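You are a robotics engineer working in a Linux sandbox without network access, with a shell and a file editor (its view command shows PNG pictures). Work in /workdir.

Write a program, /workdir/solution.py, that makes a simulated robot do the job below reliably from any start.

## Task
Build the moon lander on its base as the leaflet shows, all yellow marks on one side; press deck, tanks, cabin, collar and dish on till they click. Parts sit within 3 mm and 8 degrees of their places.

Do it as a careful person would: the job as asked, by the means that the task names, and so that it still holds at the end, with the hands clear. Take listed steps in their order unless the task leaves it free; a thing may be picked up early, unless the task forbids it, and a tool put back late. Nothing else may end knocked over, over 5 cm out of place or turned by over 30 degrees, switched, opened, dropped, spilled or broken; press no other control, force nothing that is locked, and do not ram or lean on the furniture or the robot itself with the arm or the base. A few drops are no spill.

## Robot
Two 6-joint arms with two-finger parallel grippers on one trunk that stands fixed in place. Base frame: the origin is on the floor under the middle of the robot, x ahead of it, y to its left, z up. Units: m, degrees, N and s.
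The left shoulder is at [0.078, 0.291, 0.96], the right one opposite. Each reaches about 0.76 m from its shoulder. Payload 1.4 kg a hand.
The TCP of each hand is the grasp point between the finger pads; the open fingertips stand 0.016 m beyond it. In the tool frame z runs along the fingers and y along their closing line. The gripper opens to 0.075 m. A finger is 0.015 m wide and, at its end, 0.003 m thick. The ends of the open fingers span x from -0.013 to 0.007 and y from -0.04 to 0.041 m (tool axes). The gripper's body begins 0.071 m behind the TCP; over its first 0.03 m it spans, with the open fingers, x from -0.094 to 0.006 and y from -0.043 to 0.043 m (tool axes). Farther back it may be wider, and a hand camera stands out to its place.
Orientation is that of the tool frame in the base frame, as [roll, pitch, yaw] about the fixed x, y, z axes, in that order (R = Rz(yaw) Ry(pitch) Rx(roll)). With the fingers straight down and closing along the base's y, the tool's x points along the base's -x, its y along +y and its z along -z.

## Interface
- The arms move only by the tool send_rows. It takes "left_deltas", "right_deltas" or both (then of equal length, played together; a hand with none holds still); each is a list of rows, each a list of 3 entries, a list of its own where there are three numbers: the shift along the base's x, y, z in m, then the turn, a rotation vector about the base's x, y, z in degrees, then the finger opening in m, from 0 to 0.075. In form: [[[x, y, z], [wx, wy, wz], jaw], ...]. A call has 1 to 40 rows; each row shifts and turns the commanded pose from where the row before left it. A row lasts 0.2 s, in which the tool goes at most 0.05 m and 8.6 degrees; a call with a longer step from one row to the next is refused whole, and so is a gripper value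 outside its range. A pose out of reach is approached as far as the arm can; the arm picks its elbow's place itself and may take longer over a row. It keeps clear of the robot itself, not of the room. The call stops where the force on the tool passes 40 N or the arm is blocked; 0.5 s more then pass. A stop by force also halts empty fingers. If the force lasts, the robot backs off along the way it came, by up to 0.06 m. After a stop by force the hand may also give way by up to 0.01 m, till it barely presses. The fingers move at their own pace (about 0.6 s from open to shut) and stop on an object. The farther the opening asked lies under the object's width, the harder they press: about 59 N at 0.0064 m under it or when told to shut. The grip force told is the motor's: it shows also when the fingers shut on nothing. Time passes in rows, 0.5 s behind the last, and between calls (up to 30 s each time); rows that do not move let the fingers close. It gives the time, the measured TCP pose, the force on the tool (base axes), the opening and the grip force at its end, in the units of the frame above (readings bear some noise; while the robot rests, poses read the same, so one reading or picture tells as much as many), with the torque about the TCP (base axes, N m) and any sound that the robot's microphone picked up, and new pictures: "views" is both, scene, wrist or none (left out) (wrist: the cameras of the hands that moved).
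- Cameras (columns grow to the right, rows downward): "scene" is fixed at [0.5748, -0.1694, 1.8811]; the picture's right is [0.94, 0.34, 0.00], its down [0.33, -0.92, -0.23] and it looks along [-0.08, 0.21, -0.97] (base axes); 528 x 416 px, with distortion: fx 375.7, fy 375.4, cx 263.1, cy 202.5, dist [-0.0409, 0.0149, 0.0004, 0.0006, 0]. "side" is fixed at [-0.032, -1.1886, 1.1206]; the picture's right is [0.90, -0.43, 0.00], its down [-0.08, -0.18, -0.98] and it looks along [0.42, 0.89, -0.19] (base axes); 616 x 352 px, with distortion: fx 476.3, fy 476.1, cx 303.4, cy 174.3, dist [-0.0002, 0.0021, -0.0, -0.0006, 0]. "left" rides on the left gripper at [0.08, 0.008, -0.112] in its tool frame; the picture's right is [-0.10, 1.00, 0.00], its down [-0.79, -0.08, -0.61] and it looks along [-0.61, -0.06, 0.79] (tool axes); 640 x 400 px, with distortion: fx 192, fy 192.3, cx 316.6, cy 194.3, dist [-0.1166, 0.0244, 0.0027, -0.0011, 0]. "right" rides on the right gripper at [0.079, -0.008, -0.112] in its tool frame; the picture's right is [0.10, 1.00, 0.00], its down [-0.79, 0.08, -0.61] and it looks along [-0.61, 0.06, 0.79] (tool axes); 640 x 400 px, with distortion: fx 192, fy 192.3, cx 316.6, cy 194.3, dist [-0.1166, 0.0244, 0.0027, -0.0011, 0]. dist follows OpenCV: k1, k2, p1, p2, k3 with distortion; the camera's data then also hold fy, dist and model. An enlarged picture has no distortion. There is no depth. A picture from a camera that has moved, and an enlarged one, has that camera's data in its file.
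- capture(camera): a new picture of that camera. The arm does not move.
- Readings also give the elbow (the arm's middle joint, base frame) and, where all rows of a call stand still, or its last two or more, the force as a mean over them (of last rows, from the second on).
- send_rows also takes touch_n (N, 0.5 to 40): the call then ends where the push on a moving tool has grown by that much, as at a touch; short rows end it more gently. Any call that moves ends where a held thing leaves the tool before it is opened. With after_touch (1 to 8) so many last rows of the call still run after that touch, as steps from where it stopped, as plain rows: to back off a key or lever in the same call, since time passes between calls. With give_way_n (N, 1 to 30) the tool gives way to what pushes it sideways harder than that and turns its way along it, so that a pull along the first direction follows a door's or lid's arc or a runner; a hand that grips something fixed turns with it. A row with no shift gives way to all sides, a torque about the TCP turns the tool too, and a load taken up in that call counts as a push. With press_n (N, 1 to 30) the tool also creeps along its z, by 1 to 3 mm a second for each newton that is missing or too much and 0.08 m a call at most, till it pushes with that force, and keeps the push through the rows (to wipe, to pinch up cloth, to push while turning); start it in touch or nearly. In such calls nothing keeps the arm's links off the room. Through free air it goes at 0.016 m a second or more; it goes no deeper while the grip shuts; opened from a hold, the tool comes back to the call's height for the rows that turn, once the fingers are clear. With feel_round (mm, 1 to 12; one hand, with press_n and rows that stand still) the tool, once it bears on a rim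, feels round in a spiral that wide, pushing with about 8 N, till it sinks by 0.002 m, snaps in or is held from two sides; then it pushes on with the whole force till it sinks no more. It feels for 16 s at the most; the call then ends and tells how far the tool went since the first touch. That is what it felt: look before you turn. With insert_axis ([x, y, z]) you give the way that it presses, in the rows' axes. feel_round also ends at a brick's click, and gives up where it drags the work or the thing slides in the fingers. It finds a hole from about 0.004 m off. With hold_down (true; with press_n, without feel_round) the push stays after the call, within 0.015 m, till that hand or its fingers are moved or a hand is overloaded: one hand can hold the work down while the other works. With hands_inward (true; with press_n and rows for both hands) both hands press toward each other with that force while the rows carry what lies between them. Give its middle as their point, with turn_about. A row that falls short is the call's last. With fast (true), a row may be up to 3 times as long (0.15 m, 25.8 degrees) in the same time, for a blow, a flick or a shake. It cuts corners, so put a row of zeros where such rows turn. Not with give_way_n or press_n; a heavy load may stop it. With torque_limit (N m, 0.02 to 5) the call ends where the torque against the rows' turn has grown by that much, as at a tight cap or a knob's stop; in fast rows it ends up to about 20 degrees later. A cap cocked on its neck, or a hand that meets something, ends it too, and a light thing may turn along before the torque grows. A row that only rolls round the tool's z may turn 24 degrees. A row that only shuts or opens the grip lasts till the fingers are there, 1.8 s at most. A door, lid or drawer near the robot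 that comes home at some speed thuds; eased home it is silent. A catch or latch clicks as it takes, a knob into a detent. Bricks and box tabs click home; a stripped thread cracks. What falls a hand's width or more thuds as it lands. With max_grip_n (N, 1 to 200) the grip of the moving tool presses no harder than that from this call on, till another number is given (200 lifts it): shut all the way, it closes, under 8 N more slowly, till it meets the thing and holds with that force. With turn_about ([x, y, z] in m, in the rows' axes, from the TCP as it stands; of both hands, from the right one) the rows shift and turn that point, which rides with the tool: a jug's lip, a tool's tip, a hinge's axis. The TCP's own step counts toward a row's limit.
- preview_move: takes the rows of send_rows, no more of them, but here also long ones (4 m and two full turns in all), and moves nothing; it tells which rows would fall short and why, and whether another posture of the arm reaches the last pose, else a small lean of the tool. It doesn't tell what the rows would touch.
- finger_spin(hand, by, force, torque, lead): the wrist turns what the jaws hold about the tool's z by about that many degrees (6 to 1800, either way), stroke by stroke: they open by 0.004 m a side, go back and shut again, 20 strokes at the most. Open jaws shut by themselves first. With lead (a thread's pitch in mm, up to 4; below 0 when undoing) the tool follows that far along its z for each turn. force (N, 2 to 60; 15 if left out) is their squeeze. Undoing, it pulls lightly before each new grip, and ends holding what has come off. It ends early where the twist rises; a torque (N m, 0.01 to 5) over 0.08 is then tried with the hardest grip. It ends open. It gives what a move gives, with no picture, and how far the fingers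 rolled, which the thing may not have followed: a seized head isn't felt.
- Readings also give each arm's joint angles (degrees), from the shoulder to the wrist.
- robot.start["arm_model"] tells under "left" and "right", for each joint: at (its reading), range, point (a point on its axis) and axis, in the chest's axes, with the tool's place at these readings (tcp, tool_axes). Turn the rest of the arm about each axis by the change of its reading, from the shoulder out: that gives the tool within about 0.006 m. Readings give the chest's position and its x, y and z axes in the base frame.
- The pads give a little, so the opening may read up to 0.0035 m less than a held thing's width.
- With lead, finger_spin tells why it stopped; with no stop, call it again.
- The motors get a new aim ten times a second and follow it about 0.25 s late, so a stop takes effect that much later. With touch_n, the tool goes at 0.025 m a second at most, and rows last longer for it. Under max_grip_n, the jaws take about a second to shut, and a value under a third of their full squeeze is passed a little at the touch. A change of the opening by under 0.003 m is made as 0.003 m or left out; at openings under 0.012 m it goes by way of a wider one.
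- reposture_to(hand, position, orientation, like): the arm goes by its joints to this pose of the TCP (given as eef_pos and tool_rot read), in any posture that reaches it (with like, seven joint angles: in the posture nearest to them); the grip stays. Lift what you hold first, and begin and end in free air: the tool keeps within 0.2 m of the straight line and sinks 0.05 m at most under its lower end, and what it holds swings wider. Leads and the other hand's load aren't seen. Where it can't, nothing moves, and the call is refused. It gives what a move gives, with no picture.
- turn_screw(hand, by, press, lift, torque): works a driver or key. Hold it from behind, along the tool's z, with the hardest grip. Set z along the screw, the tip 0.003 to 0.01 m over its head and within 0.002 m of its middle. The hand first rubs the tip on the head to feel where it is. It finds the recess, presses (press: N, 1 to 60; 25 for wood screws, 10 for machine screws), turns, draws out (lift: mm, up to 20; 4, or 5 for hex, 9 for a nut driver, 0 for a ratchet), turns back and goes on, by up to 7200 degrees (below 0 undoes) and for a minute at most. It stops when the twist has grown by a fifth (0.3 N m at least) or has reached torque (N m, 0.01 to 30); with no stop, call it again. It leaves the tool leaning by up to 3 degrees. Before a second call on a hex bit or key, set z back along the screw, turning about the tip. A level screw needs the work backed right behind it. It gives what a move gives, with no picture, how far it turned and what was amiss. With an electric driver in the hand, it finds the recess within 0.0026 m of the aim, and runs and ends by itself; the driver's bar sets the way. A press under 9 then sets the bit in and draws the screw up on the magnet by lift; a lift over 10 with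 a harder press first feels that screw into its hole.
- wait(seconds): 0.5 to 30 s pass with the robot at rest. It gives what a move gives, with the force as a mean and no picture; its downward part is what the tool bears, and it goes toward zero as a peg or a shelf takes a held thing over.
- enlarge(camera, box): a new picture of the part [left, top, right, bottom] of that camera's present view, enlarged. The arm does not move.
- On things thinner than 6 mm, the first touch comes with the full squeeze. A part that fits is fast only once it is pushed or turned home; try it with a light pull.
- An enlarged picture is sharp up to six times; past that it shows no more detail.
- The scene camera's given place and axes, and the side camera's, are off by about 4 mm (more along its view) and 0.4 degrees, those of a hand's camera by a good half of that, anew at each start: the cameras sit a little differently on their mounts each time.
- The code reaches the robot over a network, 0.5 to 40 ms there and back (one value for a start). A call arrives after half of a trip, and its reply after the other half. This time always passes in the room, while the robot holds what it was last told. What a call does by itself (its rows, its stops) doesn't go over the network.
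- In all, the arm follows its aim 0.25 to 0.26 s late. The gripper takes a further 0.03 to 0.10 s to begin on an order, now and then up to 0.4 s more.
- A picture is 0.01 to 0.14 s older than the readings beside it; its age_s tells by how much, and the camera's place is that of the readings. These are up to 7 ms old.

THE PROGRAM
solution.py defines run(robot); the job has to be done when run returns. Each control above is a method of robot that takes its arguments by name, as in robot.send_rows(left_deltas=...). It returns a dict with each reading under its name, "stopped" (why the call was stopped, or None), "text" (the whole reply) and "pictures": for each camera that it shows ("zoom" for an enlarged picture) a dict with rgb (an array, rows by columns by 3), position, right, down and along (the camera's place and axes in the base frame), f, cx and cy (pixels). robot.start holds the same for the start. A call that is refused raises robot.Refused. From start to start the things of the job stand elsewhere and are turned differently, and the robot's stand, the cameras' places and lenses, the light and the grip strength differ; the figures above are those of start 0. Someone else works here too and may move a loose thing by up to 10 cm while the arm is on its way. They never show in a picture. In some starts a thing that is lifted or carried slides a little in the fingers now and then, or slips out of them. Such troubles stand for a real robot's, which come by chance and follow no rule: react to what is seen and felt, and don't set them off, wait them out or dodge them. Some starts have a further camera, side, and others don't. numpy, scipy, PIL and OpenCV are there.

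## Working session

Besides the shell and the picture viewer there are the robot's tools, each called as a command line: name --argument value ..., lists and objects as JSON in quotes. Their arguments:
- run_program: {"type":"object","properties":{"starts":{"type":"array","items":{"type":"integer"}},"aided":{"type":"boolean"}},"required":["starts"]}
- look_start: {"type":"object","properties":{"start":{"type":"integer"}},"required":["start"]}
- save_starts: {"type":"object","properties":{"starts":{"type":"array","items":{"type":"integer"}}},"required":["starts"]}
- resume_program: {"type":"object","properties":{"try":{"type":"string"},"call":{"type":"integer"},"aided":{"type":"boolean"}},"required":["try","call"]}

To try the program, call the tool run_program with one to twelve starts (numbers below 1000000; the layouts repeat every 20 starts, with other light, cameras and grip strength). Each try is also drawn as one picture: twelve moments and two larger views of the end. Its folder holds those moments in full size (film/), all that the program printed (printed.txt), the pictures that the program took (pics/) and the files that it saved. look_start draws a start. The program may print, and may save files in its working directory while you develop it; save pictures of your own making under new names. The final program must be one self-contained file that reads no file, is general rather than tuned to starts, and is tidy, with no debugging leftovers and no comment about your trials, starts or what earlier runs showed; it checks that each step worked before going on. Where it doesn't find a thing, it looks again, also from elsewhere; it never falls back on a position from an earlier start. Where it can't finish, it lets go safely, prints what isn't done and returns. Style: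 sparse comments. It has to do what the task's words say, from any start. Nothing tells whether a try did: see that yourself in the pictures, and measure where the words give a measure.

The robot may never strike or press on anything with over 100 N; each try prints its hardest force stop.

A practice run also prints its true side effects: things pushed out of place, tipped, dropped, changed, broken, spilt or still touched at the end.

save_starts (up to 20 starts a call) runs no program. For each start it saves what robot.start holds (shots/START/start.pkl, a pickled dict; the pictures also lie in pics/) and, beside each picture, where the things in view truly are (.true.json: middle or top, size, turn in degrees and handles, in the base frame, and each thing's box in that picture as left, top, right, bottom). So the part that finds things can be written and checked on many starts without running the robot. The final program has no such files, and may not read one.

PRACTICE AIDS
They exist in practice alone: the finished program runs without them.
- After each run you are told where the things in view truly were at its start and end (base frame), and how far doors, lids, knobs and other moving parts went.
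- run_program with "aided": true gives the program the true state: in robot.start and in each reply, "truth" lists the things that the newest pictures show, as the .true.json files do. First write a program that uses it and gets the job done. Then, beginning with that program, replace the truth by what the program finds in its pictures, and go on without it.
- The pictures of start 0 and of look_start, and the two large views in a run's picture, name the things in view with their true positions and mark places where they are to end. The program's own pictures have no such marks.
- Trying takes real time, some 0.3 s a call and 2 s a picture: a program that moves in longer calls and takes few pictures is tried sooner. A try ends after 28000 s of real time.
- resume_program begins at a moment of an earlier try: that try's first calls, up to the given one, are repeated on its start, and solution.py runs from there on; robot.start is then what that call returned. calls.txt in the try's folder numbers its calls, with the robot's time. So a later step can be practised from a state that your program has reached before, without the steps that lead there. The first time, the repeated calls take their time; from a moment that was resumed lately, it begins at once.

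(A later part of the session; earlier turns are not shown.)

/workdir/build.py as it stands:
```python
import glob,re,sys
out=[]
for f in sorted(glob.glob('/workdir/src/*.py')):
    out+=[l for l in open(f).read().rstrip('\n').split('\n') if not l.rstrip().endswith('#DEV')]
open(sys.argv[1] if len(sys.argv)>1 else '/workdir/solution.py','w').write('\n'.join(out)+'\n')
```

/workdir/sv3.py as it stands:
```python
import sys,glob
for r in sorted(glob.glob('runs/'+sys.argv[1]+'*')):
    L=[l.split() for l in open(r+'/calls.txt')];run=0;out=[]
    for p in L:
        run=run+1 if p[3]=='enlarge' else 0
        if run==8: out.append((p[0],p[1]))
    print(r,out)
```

```bash
cd /workdir && python bp.py 059_start175 860 913 3 0.66 356 357 366 367 368 369 370 371 372; sed -n '/^class Handling/,/^class Steps/p' /tmp/built.py
```

```text
class Handling:
    """Moves the arms among the things, and measures with their cameras."""

    def __init__(self, robot):
        self.robot, self.world, self.watcher = Controls(robot), None, None
        self.arms = [Arm(self.robot, name) for name in HANDS]

    def other(self, arm):
        return self.arms[self.arms[0] is arm]

    def carried(self):
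        for arm in self.arms:
            if arm.part:
                arm.part.T = arm.load

    def route(self, arm, q, jaw):
        """Postures that lead to q, with the least detour that keeps clear of everything."""
        self.carried()
        things = self.world.things(arm.part) + arm_things(self.other(arm), self.other(arm).links)
        some = [np.flatnonzero(SIDES)[k::3] for k in (0, 1)] + [SIDES == 0]
        balls = np.vstack([hand_at(np.eye(4), width, k) for width, k in zip((arm.width, jaw, jaw), some)])
        radii = np.concatenate([RADII[k] for k in some])
        if arm.part:
            points = apply(inv(arm.grip.T), arm.part.shape.sample(80))
            balls, radii = np.vstack([balls, points]), np.r_[radii, np.zeros(len(points))]
        detours = [np.array([-out, -up, 0, 0, 0, 0.0]) for out in (0, 20) for up in (0, 4, 8, 14, 22, 32)]
        best = -np.inf, None
        for first, last in sorted(itertools.product(detours, detours), key=lambda pair: abs(np.array(pair)).sum()):
            corners = [arm.links, arm.links + first, q + last, q]
            path = np.vstack([corners[:1]] + [np.linspace(a, b, int((abs(b - a) / PACE).max()) + 2)[1:]
                                              for a, b in zip(corners, corners[1:]) if (a != b).any()])
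            tested = np.vstack([np.linspace(*path[:2], 6), path[2:-2], np.linspace(*path[-2:], 6)])
            at = apply(arm.pose_at(tested), balls)
            gap = np.minimum(gaps(at, radii, things, 0.03),
                             gaps(forearm(arm.side, tested), np.full(5, 0.045), things, 0.03)).min(1)
            need = [0.7 * gap[k] + 0.25 * norm(at - at[k]).min(1) for k in (0, -1)]
            spare = (gap - np.minimum(np.min(need, 0), 0.028)).min()
            if spare > best[0]:
                best = spare, path[1:]
            if spare > -0.001:
                break
        if best[0] < -0.022:
            raise Hitch(f"the {arm.name} arm finds no free way")
        return best[1]

    def park(self, arm):
        if self.watcher is arm:
            self.watcher = None
        if abs(arm.q - PARK).max() > 5:
            arm.trim = np.eye(4)
            arm.follow(self.route(arm, PARK, arm.width), hold=0)

    def travel(self, arm, T, jaw=None, alone=True):
        if alone:
            self.park(self.other(arm))
        arm.trim = np.eye(4)
        arm.follow(self.route(arm, arm.nearest(T), arm.width if jaw is None else jaw), jaw)
        arm.aim_at(arm.aim)

    def blockers(self, arm, *but):
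        """What may hide something from an arm's camera, apart from its own hand."""
        things = [self.world.base, self.world.rack] + self.world.parts
        return ([(t.shape, t.T, 0.0 if t.seat is not None or not t.kind else 0.001) for t in things
                 if t and t not in but and t is not arm.part]
                + [(shape, T, 0.001) for shape, T in self.other(arm).shapes()])

    def locate(self, arm, marks):
        """Finds where the arm's camera is; marks pairs its views with things whose places are known."""
        self.carried()
        prior, sights = arm.pose @ arm.mount, []
        for view, things in marks:
            view = copy.copy(view)
            if arm.part:
                view.riders = view.riders + [(arm.part.shape, inv(prior) @ arm.load, 0.001)]
            sights += [Sight(view, t.shape, self.blockers(arm, t), t.T) for t in things]
        found = seek(sights, prior, arm.camera_spread())
        if found.score < 0.25 or found.score * found.count < 20:
            raise Hitch(f"the {arm.name} camera does not show what it should")
        arm.learn(found.T, 4 * found.cov)
        for view, _ in marks:
            view.T = found.T

    def orient(self, arm):
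        self.locate(arm, [(arm.picture(), self.world.fixtures + self.world.fitted(["deck"]))])

    def calibrate(self, arm):
        """Finds how the camera sits on the hand, by the fingers."""
        tips = np.array([[0, y * arm.width / 2, z] for y in (-1, 1) for z in (0.016, -0.02)])
        view = arm.picture(apply(arm.pose, tips), 0.012)
        view.riders = []
        sights = [Sight(view, shape, [], T) for shape, T in hand_shapes(np.eye(4), arm.width)[:2]]
        found = fit(sights, arm.mount, spread(2.5, 0)[:, :3])
        if found.score > 0.35:
            arm.mount = found.T
        self.orient(arm)

    def inspect(self, arm, part, shift=3.0, degrees=4.0):
        """Measures a part that lies free, and gives the sights of it."""
        sights = [Sight(arm.picture(part.corners, 0.004 * shift), part.shape, self.blockers(arm, part))]
        level = angle(part.T[:3, 2], EZ) < 3 and part.kind.name != "leg"
        root = hinged(part.T, frame(p=part.centre), [shift, shift, 1 if level else 2],
                      [1 if level else degrees] * 2 + [degrees])
        found = seek(sights, part.T, root)
        if found.count >= 30:
            if found.score < 0.33:
                self.world.doubted.append(copy.copy(part))
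                raise Hitch(f"the {part.kind.name} is not where it was")
            part.T = found.T
        return sights

    def search_hand(self, arm, pivot):
        """Looks for a part that has swung about the line between the pads, or rolled about its strut."""
        part, axes = arm.part, [pivot[:3, 1]]
        if part.kind.name == "leg" and arm.grip.width < 0.007:
            axes.append(part.T[:3, :3] @ unit(ANKLE - KNEE))
        poses = [frame(turn(axis, degrees), pivot[:3, 3]) @ shifted(part.T, -pivot[:3, 3])
                 for axis in axes for degrees in range(-108, 109, 12)]
        view = arm.picture(np.vstack(apply(np.array(poses), part.shape.corners)))
        sights = [Sight(view, part.shape, self.blockers(arm))]
        return max((fit(sights, T, hinged(T, pivot, [2, 0.8, 2], 5), 1) for T in poses), key=lambda f: f.support)

    def sights_of_load(self, arm):
        return [Sight(arm.picture(arm.part.corners, 0.008), arm.part.shape, self.blockers(arm))]

    def measure_load(self, arm, sights=None):
        """Measures how the part sits in the fingers."""
        self.carried()
        part, pivot = arm.part, arm.pose @ frame(p=PAD)
        found = seek(sights or self.sights_of_load(arm), part.T, hinged(part.T, pivot, [1.5, 0.8, 1.5], [2.5, 4, 2.5]))
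        if found.count >= 25:
            if found.score < 0.42 and not sights:
                found = max(found, self.search_hand(arm, pivot), key=lambda f: f.score - 0.15 * (f is not found))
            if found.score < 0.3:
                raise Hitch(f"the {part.kind.name} is not seen in the hand")
            part.T, arm.grip = found.T, replace(arm.grip, T=inv(found.T) @ arm.pose)

    def check_ends(self, arm, seat=None):
        """Makes sure which way round a tank is held, since its ends differ but little."""
        part = arm.part
        if not part.kind.name.endswith("tank"):
            return
        sights = self.sights_of_load(arm) if seat is None else self.watch(arm, part, seat)
        this, other = (fit(sights, T, hinged(T, frame(p=part.centre), 1.5, 3), 1)
                       for T in (part.T, part.T @ frame(turn(EX, 180), 0.026 * EZ)))
        if other.support > 1.1 * max(this.support, 10) + 5:
            part.T, arm.grip = other.T, replace(arm.grip, T=inv(other.T) @ arm.pose)
            raise Hitch(f"the {part.kind.name} is the other way round")

    def misfit(self, part, sights):
        """How far a fitted part is shifted, turned, and turned about its peg, as far as the sights show it."""
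        found = fit(sights, part.T, spread(1.5, 2.5))
        if found.count < 60:
            return np.zeros(3)
        twist = 0 if part.kind.round else np.degrees(abs(between(part.T, found.T)[5]))
        return np.r_[part.off(found.T), twist] if found.score > 0.28 else np.full(3, np.inf)

    def close(self, arm, part, grip, excess=0.003):
        arm.set_jaw(0)
        if not grip.least < arm.width < grip.width + excess:
            raise Hitch(f"the fingers missed the {part.kind.name}")
        held = inv(arm.pose) @ part.T
        planned = inv(grip.T)
        held = frame(swing(held[:3, :3] @ planned[1, :3], EY)) @ held
        held = shifted(held, -apply(held @ grip.T, PAD)[1] * EY)
        arm.part, arm.grip = part, Grip(inv(held), grip.width, 0.0, grip.firm)

    def let_go(self, arm, opening):
        self.carried()
        arm.send(np.linspace(arm.aim, arm.rest(), 7))
        arm.set_jaw(opening)
        arm.part = arm.grip = None

    def lift(self, arm, by=HOVER):
        arm.follow(arm.straight(raised(arm.pose, by)), hold=1)

    def withdraw(self, arm):
        """Takes the empty hand away, upwards or backwards, but never along the line on which its fingers close."""
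        self.carried()
        things, T = self.world.things() + arm_things(self.other(arm), self.other(arm).links), arm.pose
        ways = unit(np.linspace(EZ, -T[:3, 2], 3))
        ways = ways[abs(ways @ T[:3, 1]) < 0.6]
        shifts = ways[:, None, None] * np.linspace(0.002, HOVER, 12)[:, None, None]
        gap = gaps(hand_at(T, arm.width) + shifts, RADII, things, 0.005)
        way = ways[(((0.005 - gap) ** 2).sum((1, 2)) + 2e-6 * np.arange(len(ways))).argmin()]
        arm.follow(arm.straight(shifted(T, HOVER * way)), hold=1)


# ---------------------------------------------------------------- the steps of a plan

TWIST = 4.5


class Steps(Handling):
```

View /workdir/v/a.png

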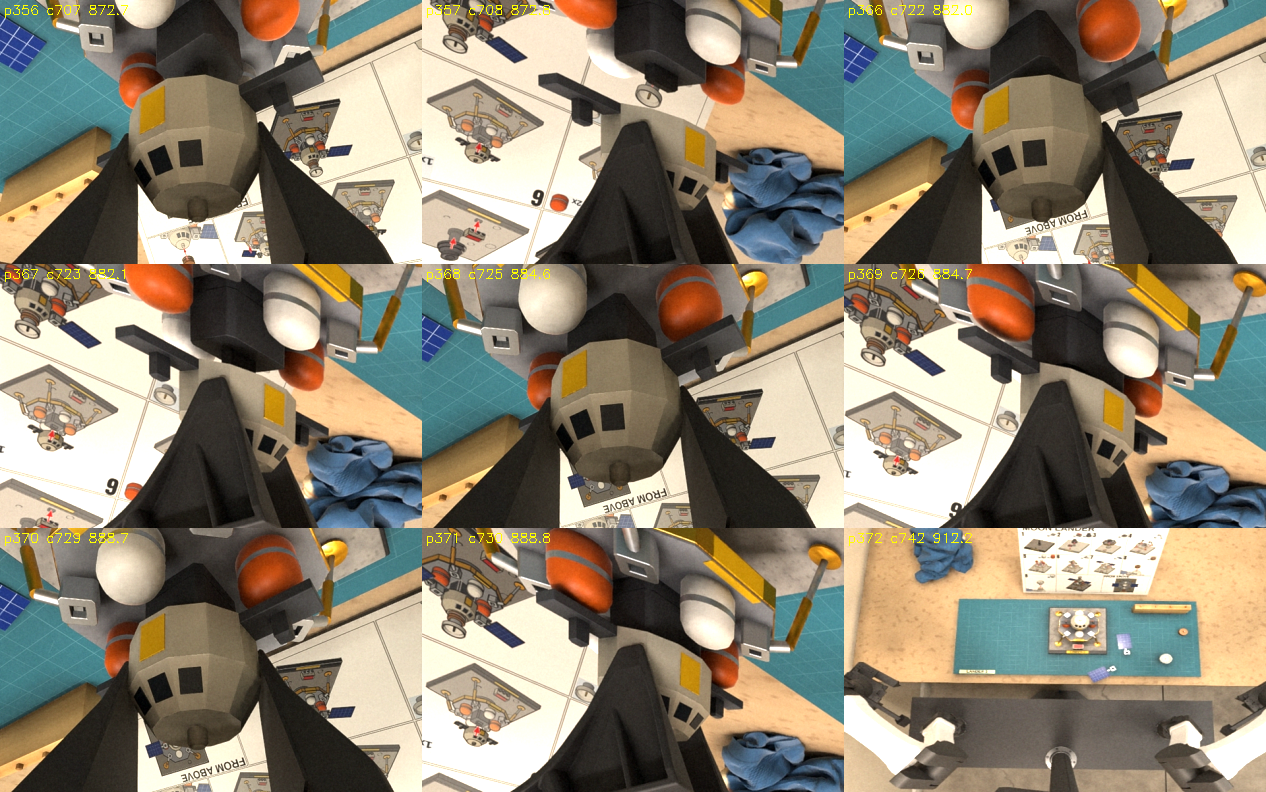

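```bash
cd /workdir && python build.py && python lint.py solution.py && cp solution.py solution_built.py && cp -r src src_060 && md5sum solution.py
```

```text
unused globals ['run']
unused method Steps pick
unused method Steps set_down
unused method Steps hand_over
unused method Steps fit
long []
lines 2674
c25f0b0772fa718186c8c050560ace9b  solution.py
```

run_program --starts '[181,182,183,184,185,186,199]'

```text
start 181: the program ran to its end; ended at 1312 s after 966 calls; force stops 0; side effects: none; picture: runs/060_start181/film.png
truly, at the start (base frame, m): engine bell middle [0.347, 0.05, 0.766], turned 9.0 degrees; landing leg middle [0.555, -0.252, 0.758], turned -144.0 degrees; landing leg middle [0.582, -0.46, 0.754], turned 174.0 degrees; landing leg middle [0.415, -0.346, 0.758], turned 31.0 degrees; landing leg middle [0.353, -0.305, 0.758], turned -69.0 degrees; solar wing middle [0.441, -0.212, 0.756], turned -138.0 degrees; solar wing middle [0.337, -0.225, 0.756], turned -112.0 degrees; moon rover middle [0.348, -0.405, 0.758], turned -57.0 degrees; descent deck middle [0.535, 0.145, 0.774], turned -90.0 degrees; orange lander tank middle [0.491, 0.388, 0.754], turned 39.0 degrees; orange lander tank middle [0.32, 0.207, 0.763], turned -66.0 degrees; white lander tank middle [0.556, 0.266, 0.763], turned -86.0 degrees; white lander tank middle [0.41, 0.213, 0.763], turned -176.0 degrees; crew cabin middle [0.58, 0.376, 0.77], turned -105.0 degrees; docking collar middle [0.48, -0.458, 0.756], turned 68.0 degrees; dish antenna middle [0.52, -0.301, 0.761], turned 4.0 degrees
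truly, at the end (base frame, m): engine bell middle [0.5, -0.051, 0.79], turned -2.0 degrees; landing leg middle [0.45, -0.101, 0.799], turned -135.0 degrees; landing leg middle [0.552, -0.1, 0.799], turned -44.0 degrees; landing leg middle [0.449, 0.0, 0.799], turned 136.0 degrees; landing leg middle [0.551, 0.001, 0.799], turned 47.0 degrees; solar wing middle [0.501, -0.127, 0.86], turned -90.0 degrees; solar wing middle [0.5, 0.027, 0.86], turned 90.0 degrees; moon rover middle [0.424, -0.05, 0.774], turned -90.0 degrees; descent deck middle [0.501, -0.05, 0.833], turned -90.0 degrees; orange lander tank middle [0.5, -0.01, 0.833], turned -74.0 degrees; orange lander tank middle [0.501, -0.09, 0.833], turned -18.0 degrees; white lander tank middle [0.541, -0.05, 0.833], turned -85.0 degrees; white lander tank middle [0.461, -0.05, 0.833], turned 170.0 degrees; crew cabin middle [0.501, -0.05, 0.873], turned -90.0 degrees; docking collar middle [0.501, -0.05, 0.9], turned 145.0 degrees; dish antenna middle [0.501, -0.05, 0.916], turned 12.0 degrees
Trying again: the fingers missed the leg
Trying again: the left camera does not show the leg
The lander is built.

start 182: the program ran to its end; ended at 1322 s after 1049 calls; force stops 0; side effects: none; picture: runs/060_start182/film.png
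truly, at the start (base frame, m): engine bell middle [0.422, 0.117, 0.766], turned 92.0 degrees; landing leg middle [0.665, -0.148, 0.783], turned -180.0 degrees; landing leg middle [0.654, -0.206, 0.758], turned -151.0 degrees; landing leg middle [0.602, -0.311, 0.758], turned -84.0 degrees; landing leg middle [0.456, -0.241, 0.758], turned 72.0 degrees; solar wing middle [0.534, -0.095, 0.756], turned -17.0 degrees; solar wing middle [0.429, -0.038, 0.756], turned 87.0 degrees; moon rover middle [0.467, -0.309, 0.758], turned 17.0 degrees; descent deck middle [0.635, 0.245, 0.774], turned -90.0 degrees; orange lander tank middle [0.608, 0.422, 0.763], turned 8.0 degrees; orange lander tank middle [0.515, 0.263, 0.763], turned 1.0 degrees; white lander tank middle [0.414, 0.44, 0.763], turned 107.0 degrees; white lander tank middle [0.411, 0.269, 0.763], turned 100.0 degrees; crew cabin middle [0.469, 0.357, 0.772], turned -155.0 degrees; docking collar middle [0.54, -0.216, 0.759], turned -129.0 degrees; dish antenna middle [0.548, -0.343, 0.761], turned 120.0 degrees
truly, at the end (base frame, m): engine bell middle [0.601, 0.05, 0.79], turned 148.0 degrees; landing leg middle [0.55, -0.001, 0.799], turned -135.0 degrees; landing leg middle [0.652, -0.001, 0.799], turned -45.0 degrees; landing leg middle [0.652, 0.1, 0.799], turned 43.0 degrees; landing leg middle [0.551, 0.101, 0.799], turned 133.0 degrees; solar wing middle [0.601, 0.127, 0.86], turned 90.0 degrees; solar wing middle [0.601, -0.027, 0.86], turned -90.0 degrees; moon rover middle [0.524, 0.05, 0.774], turned 90.0 degrees; descent deck middle [0.601, 0.05, 0.833], turned -90.0 degrees; orange lander tank middle [0.601, 0.01, 0.833], turned 49.0 degrees; orange lander tank middle [0.601, 0.09, 0.833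], turned -87.0 degrees; white lander tank middle [0.641, 0.05, 0.833], turned 123.0 degrees; white lander tank middle [0.561, 0.05, 0.833], turned 144.0 degrees; crew cabin middle [0.601, 0.05, 0.873], turned -90.0 degrees; docking collar middle [0.601, 0.05, 0.9], turned -84.0 degrees; dish antenna middle [0.601, 0.05, 0.916], turned 134.0 degrees
The lander is built.

start 183: the program ran to its end; ended at 1494 s after 1084 calls; force stops 0; side effects: none; picture: runs/060_start183/film.png
truly, at the start (base frame, m): engine bell middle [0.426, 0.064, 0.766], turned -177.0 degrees; landing leg middle [0.457, -0.243, 0.758], turned 101.0 degrees; landing leg middle [0.642, -0.258, 0.758], turned 177.0 degrees; landing leg middle [0.573, -0.39, 0.754], turned -173.0 degrees; landing leg middle [0.609, -0.346, 0.758], turned 87.0 degrees; solar wing middle [0.531, -0.174, 0.756], turned -99.0 degrees; solar wing middle [0.435, -0.113, 0.756], turned 179.0 degrees; moon rover middle [0.637, -0.311, 0.758], turned -12.0 degrees; descent deck middle [0.65, 0.184, 0.774], turned -2.0 degrees; orange lander tank middle [0.559, 0.293, 0.763], turned 29.0 degrees; orange lander tank middle [0.519, 0.193, 0.763], turned -178.0 degrees; white lander tank middle [0.525, 0.343, 0.763], turned 32.0 degrees; white lander tank middle [0.427, 0.207, 0.763], turned -179.0 degrees; crew cabin middle [0.621, 0.422, 0.768], turned -162.0 degrees; docking collar middle [0.514, -0.3, 0.759], turned -1.0 degrees; dish antenna middle [0.458, -0.374, 0.761], turned 14.0 degrees
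truly, at the end (base frame, m): engine bell middle [0.6, 0.0, 0.79], turned -149.0 degrees; landing leg middle [0.651, 0.051, 0.799], turned 46.0 degrees; landing leg middle [0.55, 0.051, 0.799], turned 134.0 degrees; landing leg middle [0.651, -0.05, 0.799], turned -44.0 degrees; landing leg middle [0.549, -0.05, 0.799], turned -136.0 degrees; solar wing middle [0.6, -0.077, 0.86], turned -90.0 degrees; solar wing middle [0.601, 0.077, 0.86], turned 90.0 degrees; moon rover middle [0.524, 0.0, 0.774], turned 89.0 degrees; descent deck middle [0.601, 0.0, 0.833], turned -90.0 degrees; orange lander tank middle [0.601, 0.04, 0.833], turned 8.0 degrees; orange lander tank middle [0.601, -0.04, 0.833], turned -155.0 degrees; white lander tank middle [0.561, 0.0, 0.833], turned 22.0 degrees; white lander tank middle [0.641, 0.0, 0.833], turned -130.0 degrees; crew cabin middle [0.601, 0.0, 0.873], turned -90.0 degrees; docking collar middle [0.601, 0.0, 0.9], turned 57.0 degrees; dish antenna middle [0.601, 0.0, 0.916], turned 85.0 degrees
Trying again: the leg is not where it was
The lander is built.

start 184: the program ran to its end; ended at 1449 s after 1055 calls; force stops 0; side effects: none; picture: runs/060_start184/film.png
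truly, at the start (base frame, m): engine bell middle [0.505, 0.28, 0.766], turned 10.0 degrees; landing leg middle [0.513, -0.113, 0.758], turned -107.0 degrees; landing leg middle [0.665, -0.146, 0.783], turned -180.0 degrees; landing leg middle [0.457, -0.082, 0.758], turned -127.0 degrees; landing leg middle [0.577, -0.308, 0.754], turned 19.0 degrees; solar wing middle [0.422, -0.004, 0.756], turned -105.0 degrees; solar wing middle [0.427, 0.126, 0.756], turned 145.0 degrees; moon rover middle [0.471, -0.24, 0.758], turned 53.0 degrees; descent deck middle [0.653, 0.312, 0.774], turned 12.0 degrees; orange lander tank middle [0.383, 0.473, 0.753], turned 88.0 degrees; orange lander tank middle [0.387, 0.296, 0.753], turned 90.0 degrees; white lander tank middle [0.477, 0.596, 0.754], turned 80.0 degrees; white lander tank middle [0.512, 0.347, 0.763], turned 175.0 degrees; crew cabin middle [0.67, 0.506, 0.772], turned 53.0 degrees; docking collar middle [0.565, -0.217, 0.759], turned 7.0 degrees; dish antenna middle [0.494, -0.324, 0.755], turned -157.0 degrees
truly, at the end (base frame, m): engine bell middle [0.601, 0.1, 0.79], turned 78.0 degrees; landing leg middle [0.651, 0.151, 0.799], turned 46.0 degrees; landing leg middle [0.55, 0.05, 0.799], turned -136.0 degrees; landing leg middle [0.55, 0.151, 0.799], turned 134.0 degrees; landing leg middle [0.652, 0.049, 0.799], turned -46.0 degrees; solar wing middle [0.601, 0.023, 0.86], turned -90.0 degrees; solar wing middle [0.6, 0.177, 0.86], turned 90.0 degrees; moon rover middle [0.524, 0.101, 0.774], turned 90.0 degrees; descent deck middle [0.601, 0.1, 0.833], turned -90.0 degrees; orange lander tank middle [0.601, 0.06, 0.833], turned -173.0 degrees; orange lander tank middle [0.601, 0.14, 0.833], turned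 -108.0 degrees; white lander tank middle [0.641, 0.1, 0.833], turned 79.0 degrees; white lander tank middle [0.561, 0.1, 0.833], turned -138.0 degrees; crew cabin middle [0.601, 0.1, 0.873], turned -90.0 degrees; docking collar middle [0.601, 0.1, 0.9], turned -46.0 degrees; dish antenna middle [0.601, 0.1, 0.916], turned 0.0 degrees
Trying again: the bell is not where it was
The lander is built.

start 185: the program ran to its end; ended at 1510 s after 1146 calls; force stops 0; side effects: none; picture: runs/060_start185/film.png
truly, at the start (base frame, m): engine bell middle [0.465, 0.095, 0.766], turned -90.0 degrees; landing leg middle [0.482, -0.396, 0.758], turned -22.0 degrees; landing leg middle [0.611, -0.269, 0.758], turned 40.0 degrees; landing leg middle [0.543, -0.229, 0.758], turned -124.0 degrees; landing leg middle [0.625, -0.44, 0.754], turned 0.0 degrees; solar wing middle [0.434, -0.055, 0.756], turned 110.0 degrees; solar wing middle [0.456, -0.206, 0.756], turned -94.0 degrees; moon rover middle [0.457, -0.35, 0.758], turned -55.0 degrees; descent deck middle [0.635, 0.145, 0.774], turned -90.0 degrees; orange lander tank middle [0.672, 0.286, 0.763], turned 121.0 degrees; orange lander tank middle [0.542, 0.199, 0.763], turned 47.0 degrees; white lander tank middle [0.47, 0.447, 0.754], turned -161.0 degrees; white lander tank middle [0.436, 0.151, 0.763], turned 151.0 degrees; crew cabin middle [0.605, 0.389, 0.763], turned -153.0 degrees; docking collar middle [0.597, -0.336, 0.759], turned 125.0 degrees; dish antenna middle [0.58, -0.395, 0.761], turned -90.0 degrees
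truly, at the end (base frame, m): engine bell middle [0.601, -0.05, 0.79], turned -82.0 degrees; landing leg middle [0.652, 0.001, 0.799], turned 46.0 degrees; landing leg middle [0.55, 0.001, 0.799], turned 135.0 degrees; landing leg middle [0.55, -0.1, 0.799], turned -135.0 degrees; landing leg middle [0.652, -0.101, 0.799], turned -46.0 degrees; solar wing middle [0.601, 0.027, 0.86], turned 90.0 degrees; solar wing middle [0.601, -0.127, 0.86], turned -90.0 degrees; moon rover middle [0.524, -0.05, 0.774], turned -90.0 degrees; descent deck middle [0.601, -0.05, 0.833], turned -90.0 degrees; orange lander tank middle [0.601, -0.09, 0.833], turned 16.0 degrees; orange lander tank middle [0.601, -0.01, 0.833], turned 3.0 degrees; white lander tank middle [0.641, -0.05, 0.833], turned -179.0 degrees; white lander tank middle [0.561, -0.05, 0.833], turned 93.0 degrees; crew cabin middle [0.601, -0.05, 0.873], turned -90.0 degrees; docking collar middle [0.601, -0.05, 0.9], turned 179.0 degrees; dish antenna middle [0.601, -0.05, 0.916], turned -69.0 degrees
The lander is built.

start 186: the program ran to its end; ended at 1363 s after 1021 calls; force stops 0; side effects: none; picture: runs/060_start186/film.png
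truly, at the start (base frame, m): engine bell middle [0.45, 0.062, 0.766], turned 53.0 degrees; landing leg middle [0.527, -0.484, 0.758], turned -87.0 degrees; landing leg middle [0.615, -0.346, 0.783], turned -180.0 degrees; landing leg middle [0.406, -0.361, 0.758], turned 102.0 degrees; landing leg middle [0.601, -0.458, 0.758], turned 16.0 degrees; solar wing middle [0.503, -0.283, 0.756], turned 63.0 degrees; solar wing middle [0.391, -0.249, 0.756], turned 176.0 degrees; moon rover middle [0.466, -0.492, 0.758], turned -134.0 degrees; descent deck middle [0.585, 0.095, 0.774], turned -90.0 degrees; orange lander tank middle [0.417, 0.335, 0.754], turned 11.0 degrees; orange lander tank middle [0.344, 0.066, 0.752], turned -98.0 degrees; white lander tank middle [0.363, 0.247, 0.763], turned -28.0 degrees; white lander tank middle [0.332, 0.002, 0.752], turned 93.0 degrees; crew cabin middle [0.591, 0.234, 0.772], turned -33.0 degrees; docking collar middle [0.489, -0.412, 0.759], turned 174.0 degrees; dish antenna middle [0.408, -0.472, 0.761], turned 166.0 degrees
truly, at the end (base frame, m): engine bell middle [0.55, -0.1, 0.79], turned -41.0 degrees; landing leg middle [0.601, -0.151, 0.799], turned -47.0 degrees; landing leg middle [0.499, -0.15, 0.799], turned -137.0 degrees; landing leg middle [0.602, -0.05, 0.799], turned 45.0 degrees; landing leg middle [0.501, -0.049, 0.799], turned 135.0 degrees; solar wing middle [0.55, -0.023, 0.86], turned 90.0 degrees; solar wing middle [0.551, -0.177, 0.86], turned -90.0 degrees; moon rover middle [0.474, -0.1, 0.774], turned -90.0 degrees; descent deck middle [0.551, -0.1, 0.833], turned -91.0 degrees; orange lander tank middle [0.551, -0.06, 0.833], turned -46.0 degrees; orange lander tank middle [0.55, -0.14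, 0.833], turned 112.0 degrees; white lander tank middle [0.511, -0.1, 0.833], turned -84.0 degrees; white lander tank middle [0.591, -0.1, 0.833], turned -173.0 degrees; crew cabin middle [0.551, -0.1, 0.873], turned -90.0 degrees; docking collar middle [0.551, -0.1, 0.9], turned -140.0 degrees; dish antenna middle [0.551, -0.1, 0.916], turned 150.0 degrees
Trying again: the leg is not where it was
The lander is built.

start 199: the program ran to its end; ended at 1093 s after 872 calls; force stops 0; side effects: none; picture: runs/060_start199/film.png
truly, at the start (base frame, m): engine bell middle [0.365, 0.045, 0.766], turned -90.0 degrees; landing leg middle [0.565, -0.298, 0.783], turned -180.0 degrees; landing leg middle [0.565, -0.346, 0.783], turned -180.0 degrees; landing leg middle [0.565, -0.394, 0.783], turned -180.0 degrees; landing leg middle [0.557, -0.5, 0.754], turned -5.0 degrees; solar wing middle [0.333, -0.282, 0.756], turned -103.0 degrees; solar wing middle [0.47, -0.279, 0.756], turned -73.0 degrees; moon rover middle [0.427, -0.397, 0.758], turned -163.0 degrees; descent deck middle [0.535, 0.095, 0.774], turned -90.0 degrees; orange lander tank middle [0.626, 0.223, 0.763], turned 105.0 degrees; orange lander tank middle [0.289, 0.094, 0.752], turned 89.0 degrees; white lander tank middle [0.317, 0.25, 0.763], turned -169.0 degrees; white lander tank middle [0.406, 0.13, 0.763], turned 13.0 degrees; crew cabin middle [0.39, 0.358, 0.763], turned -140.0 degrees; docking collar middle [0.379, -0.424, 0.759], turned 89.0 degrees; dish antenna middle [0.463, -0.474, 0.761], turned 44.0 degrees
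truly, at the end (base frame, m): engine bell middle [0.5, -0.101, 0.79], turned -62.0 degrees; landing leg middle [0.551, -0.151, 0.799], turned -44.0 degrees; landing leg middle [0.449, -0.15, 0.799], turned -136.0 degrees; landing leg middle [0.449, -0.05, 0.799], turned 137.0 degrees; landing leg middle [0.551, -0.049, 0.799], turned 46.0 degrees; solar wing middle [0.501, -0.023, 0.86], turned 90.0 degrees; solar wing middle [0.5, -0.177, 0.86], turned -90.0 degrees; moon rover middle [0.423, -0.1, 0.774], turned -89.0 degrees; descent deck middle [0.5, -0.1, 0.833], turned -90.0 degrees; orange lander tank middle [0.5, -0.06, 0.833], turned 16.0 degrees; orange lander tank middle [0.5, -0.14, 0.833], turned -106.0 degrees; white lander tank middle [0.46, -0.1, 0.833], turned 133.0 degrees; white lander tank middle [0.54, -0.1, 0.833], turned -31.0 degrees; crew cabin middle [0.5, -0.1, 0.873], turned -90.0 degrees; docking collar middle [0.5, -0.1, 0.9], turned 98.0 degrees; dish antenna middle [0.5, -0.1, 0.916], turned 14.0 degrees
The lander is built.
```

```bash
cd /workdir && md5sum solution.py solution_built.py && ls runs | tail -9 && python sv3.py 060
```

```text
c25f0b0772fa718186c8c050560ace9b  solution.py
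c25f0b0772fa718186c8c050560ace9b  solution_built.py
059_start179
059_start180
060_start181
060_start182
060_start183
060_start184
060_start185
060_start186
060_start199
runs/060_start181 [('13', '7.8'), ('435', '569.3')]
runs/060_start182 [('13', '7.5')]
runs/060_start183 [('13', '7.0'), ('294', '349.2')]
runs/060_start184 [('13', '6.9'), ('44', '82.2')]
runs/060_start185 [('13', '6.7')]
runs/060_start186 [('13', '6.8'), ('414', '530.6')]
runs/060_start199 [('13', '6.5')]
```

View /workdir/runs/060_start181/film.png

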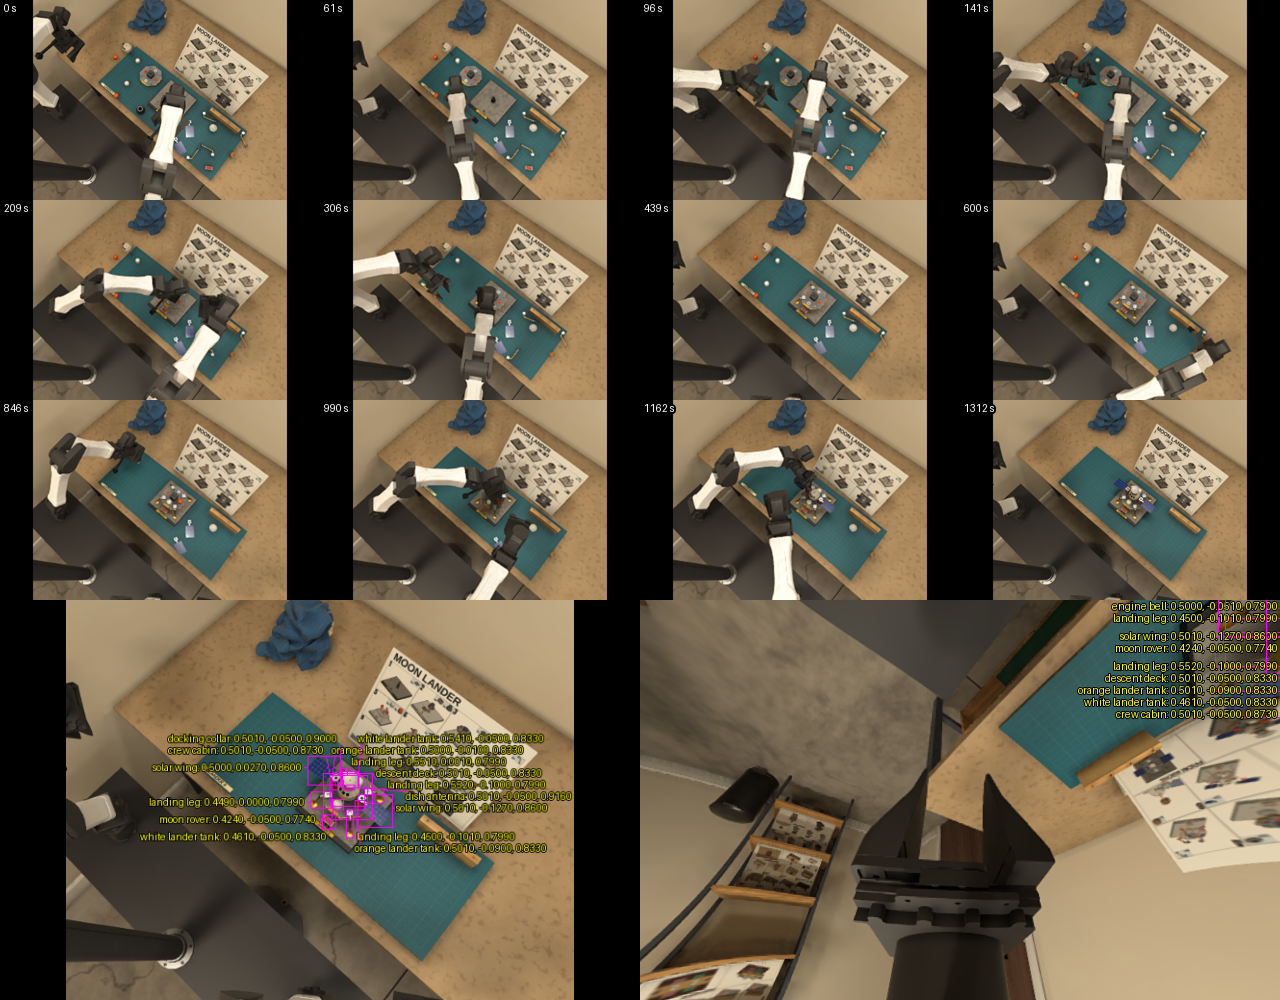

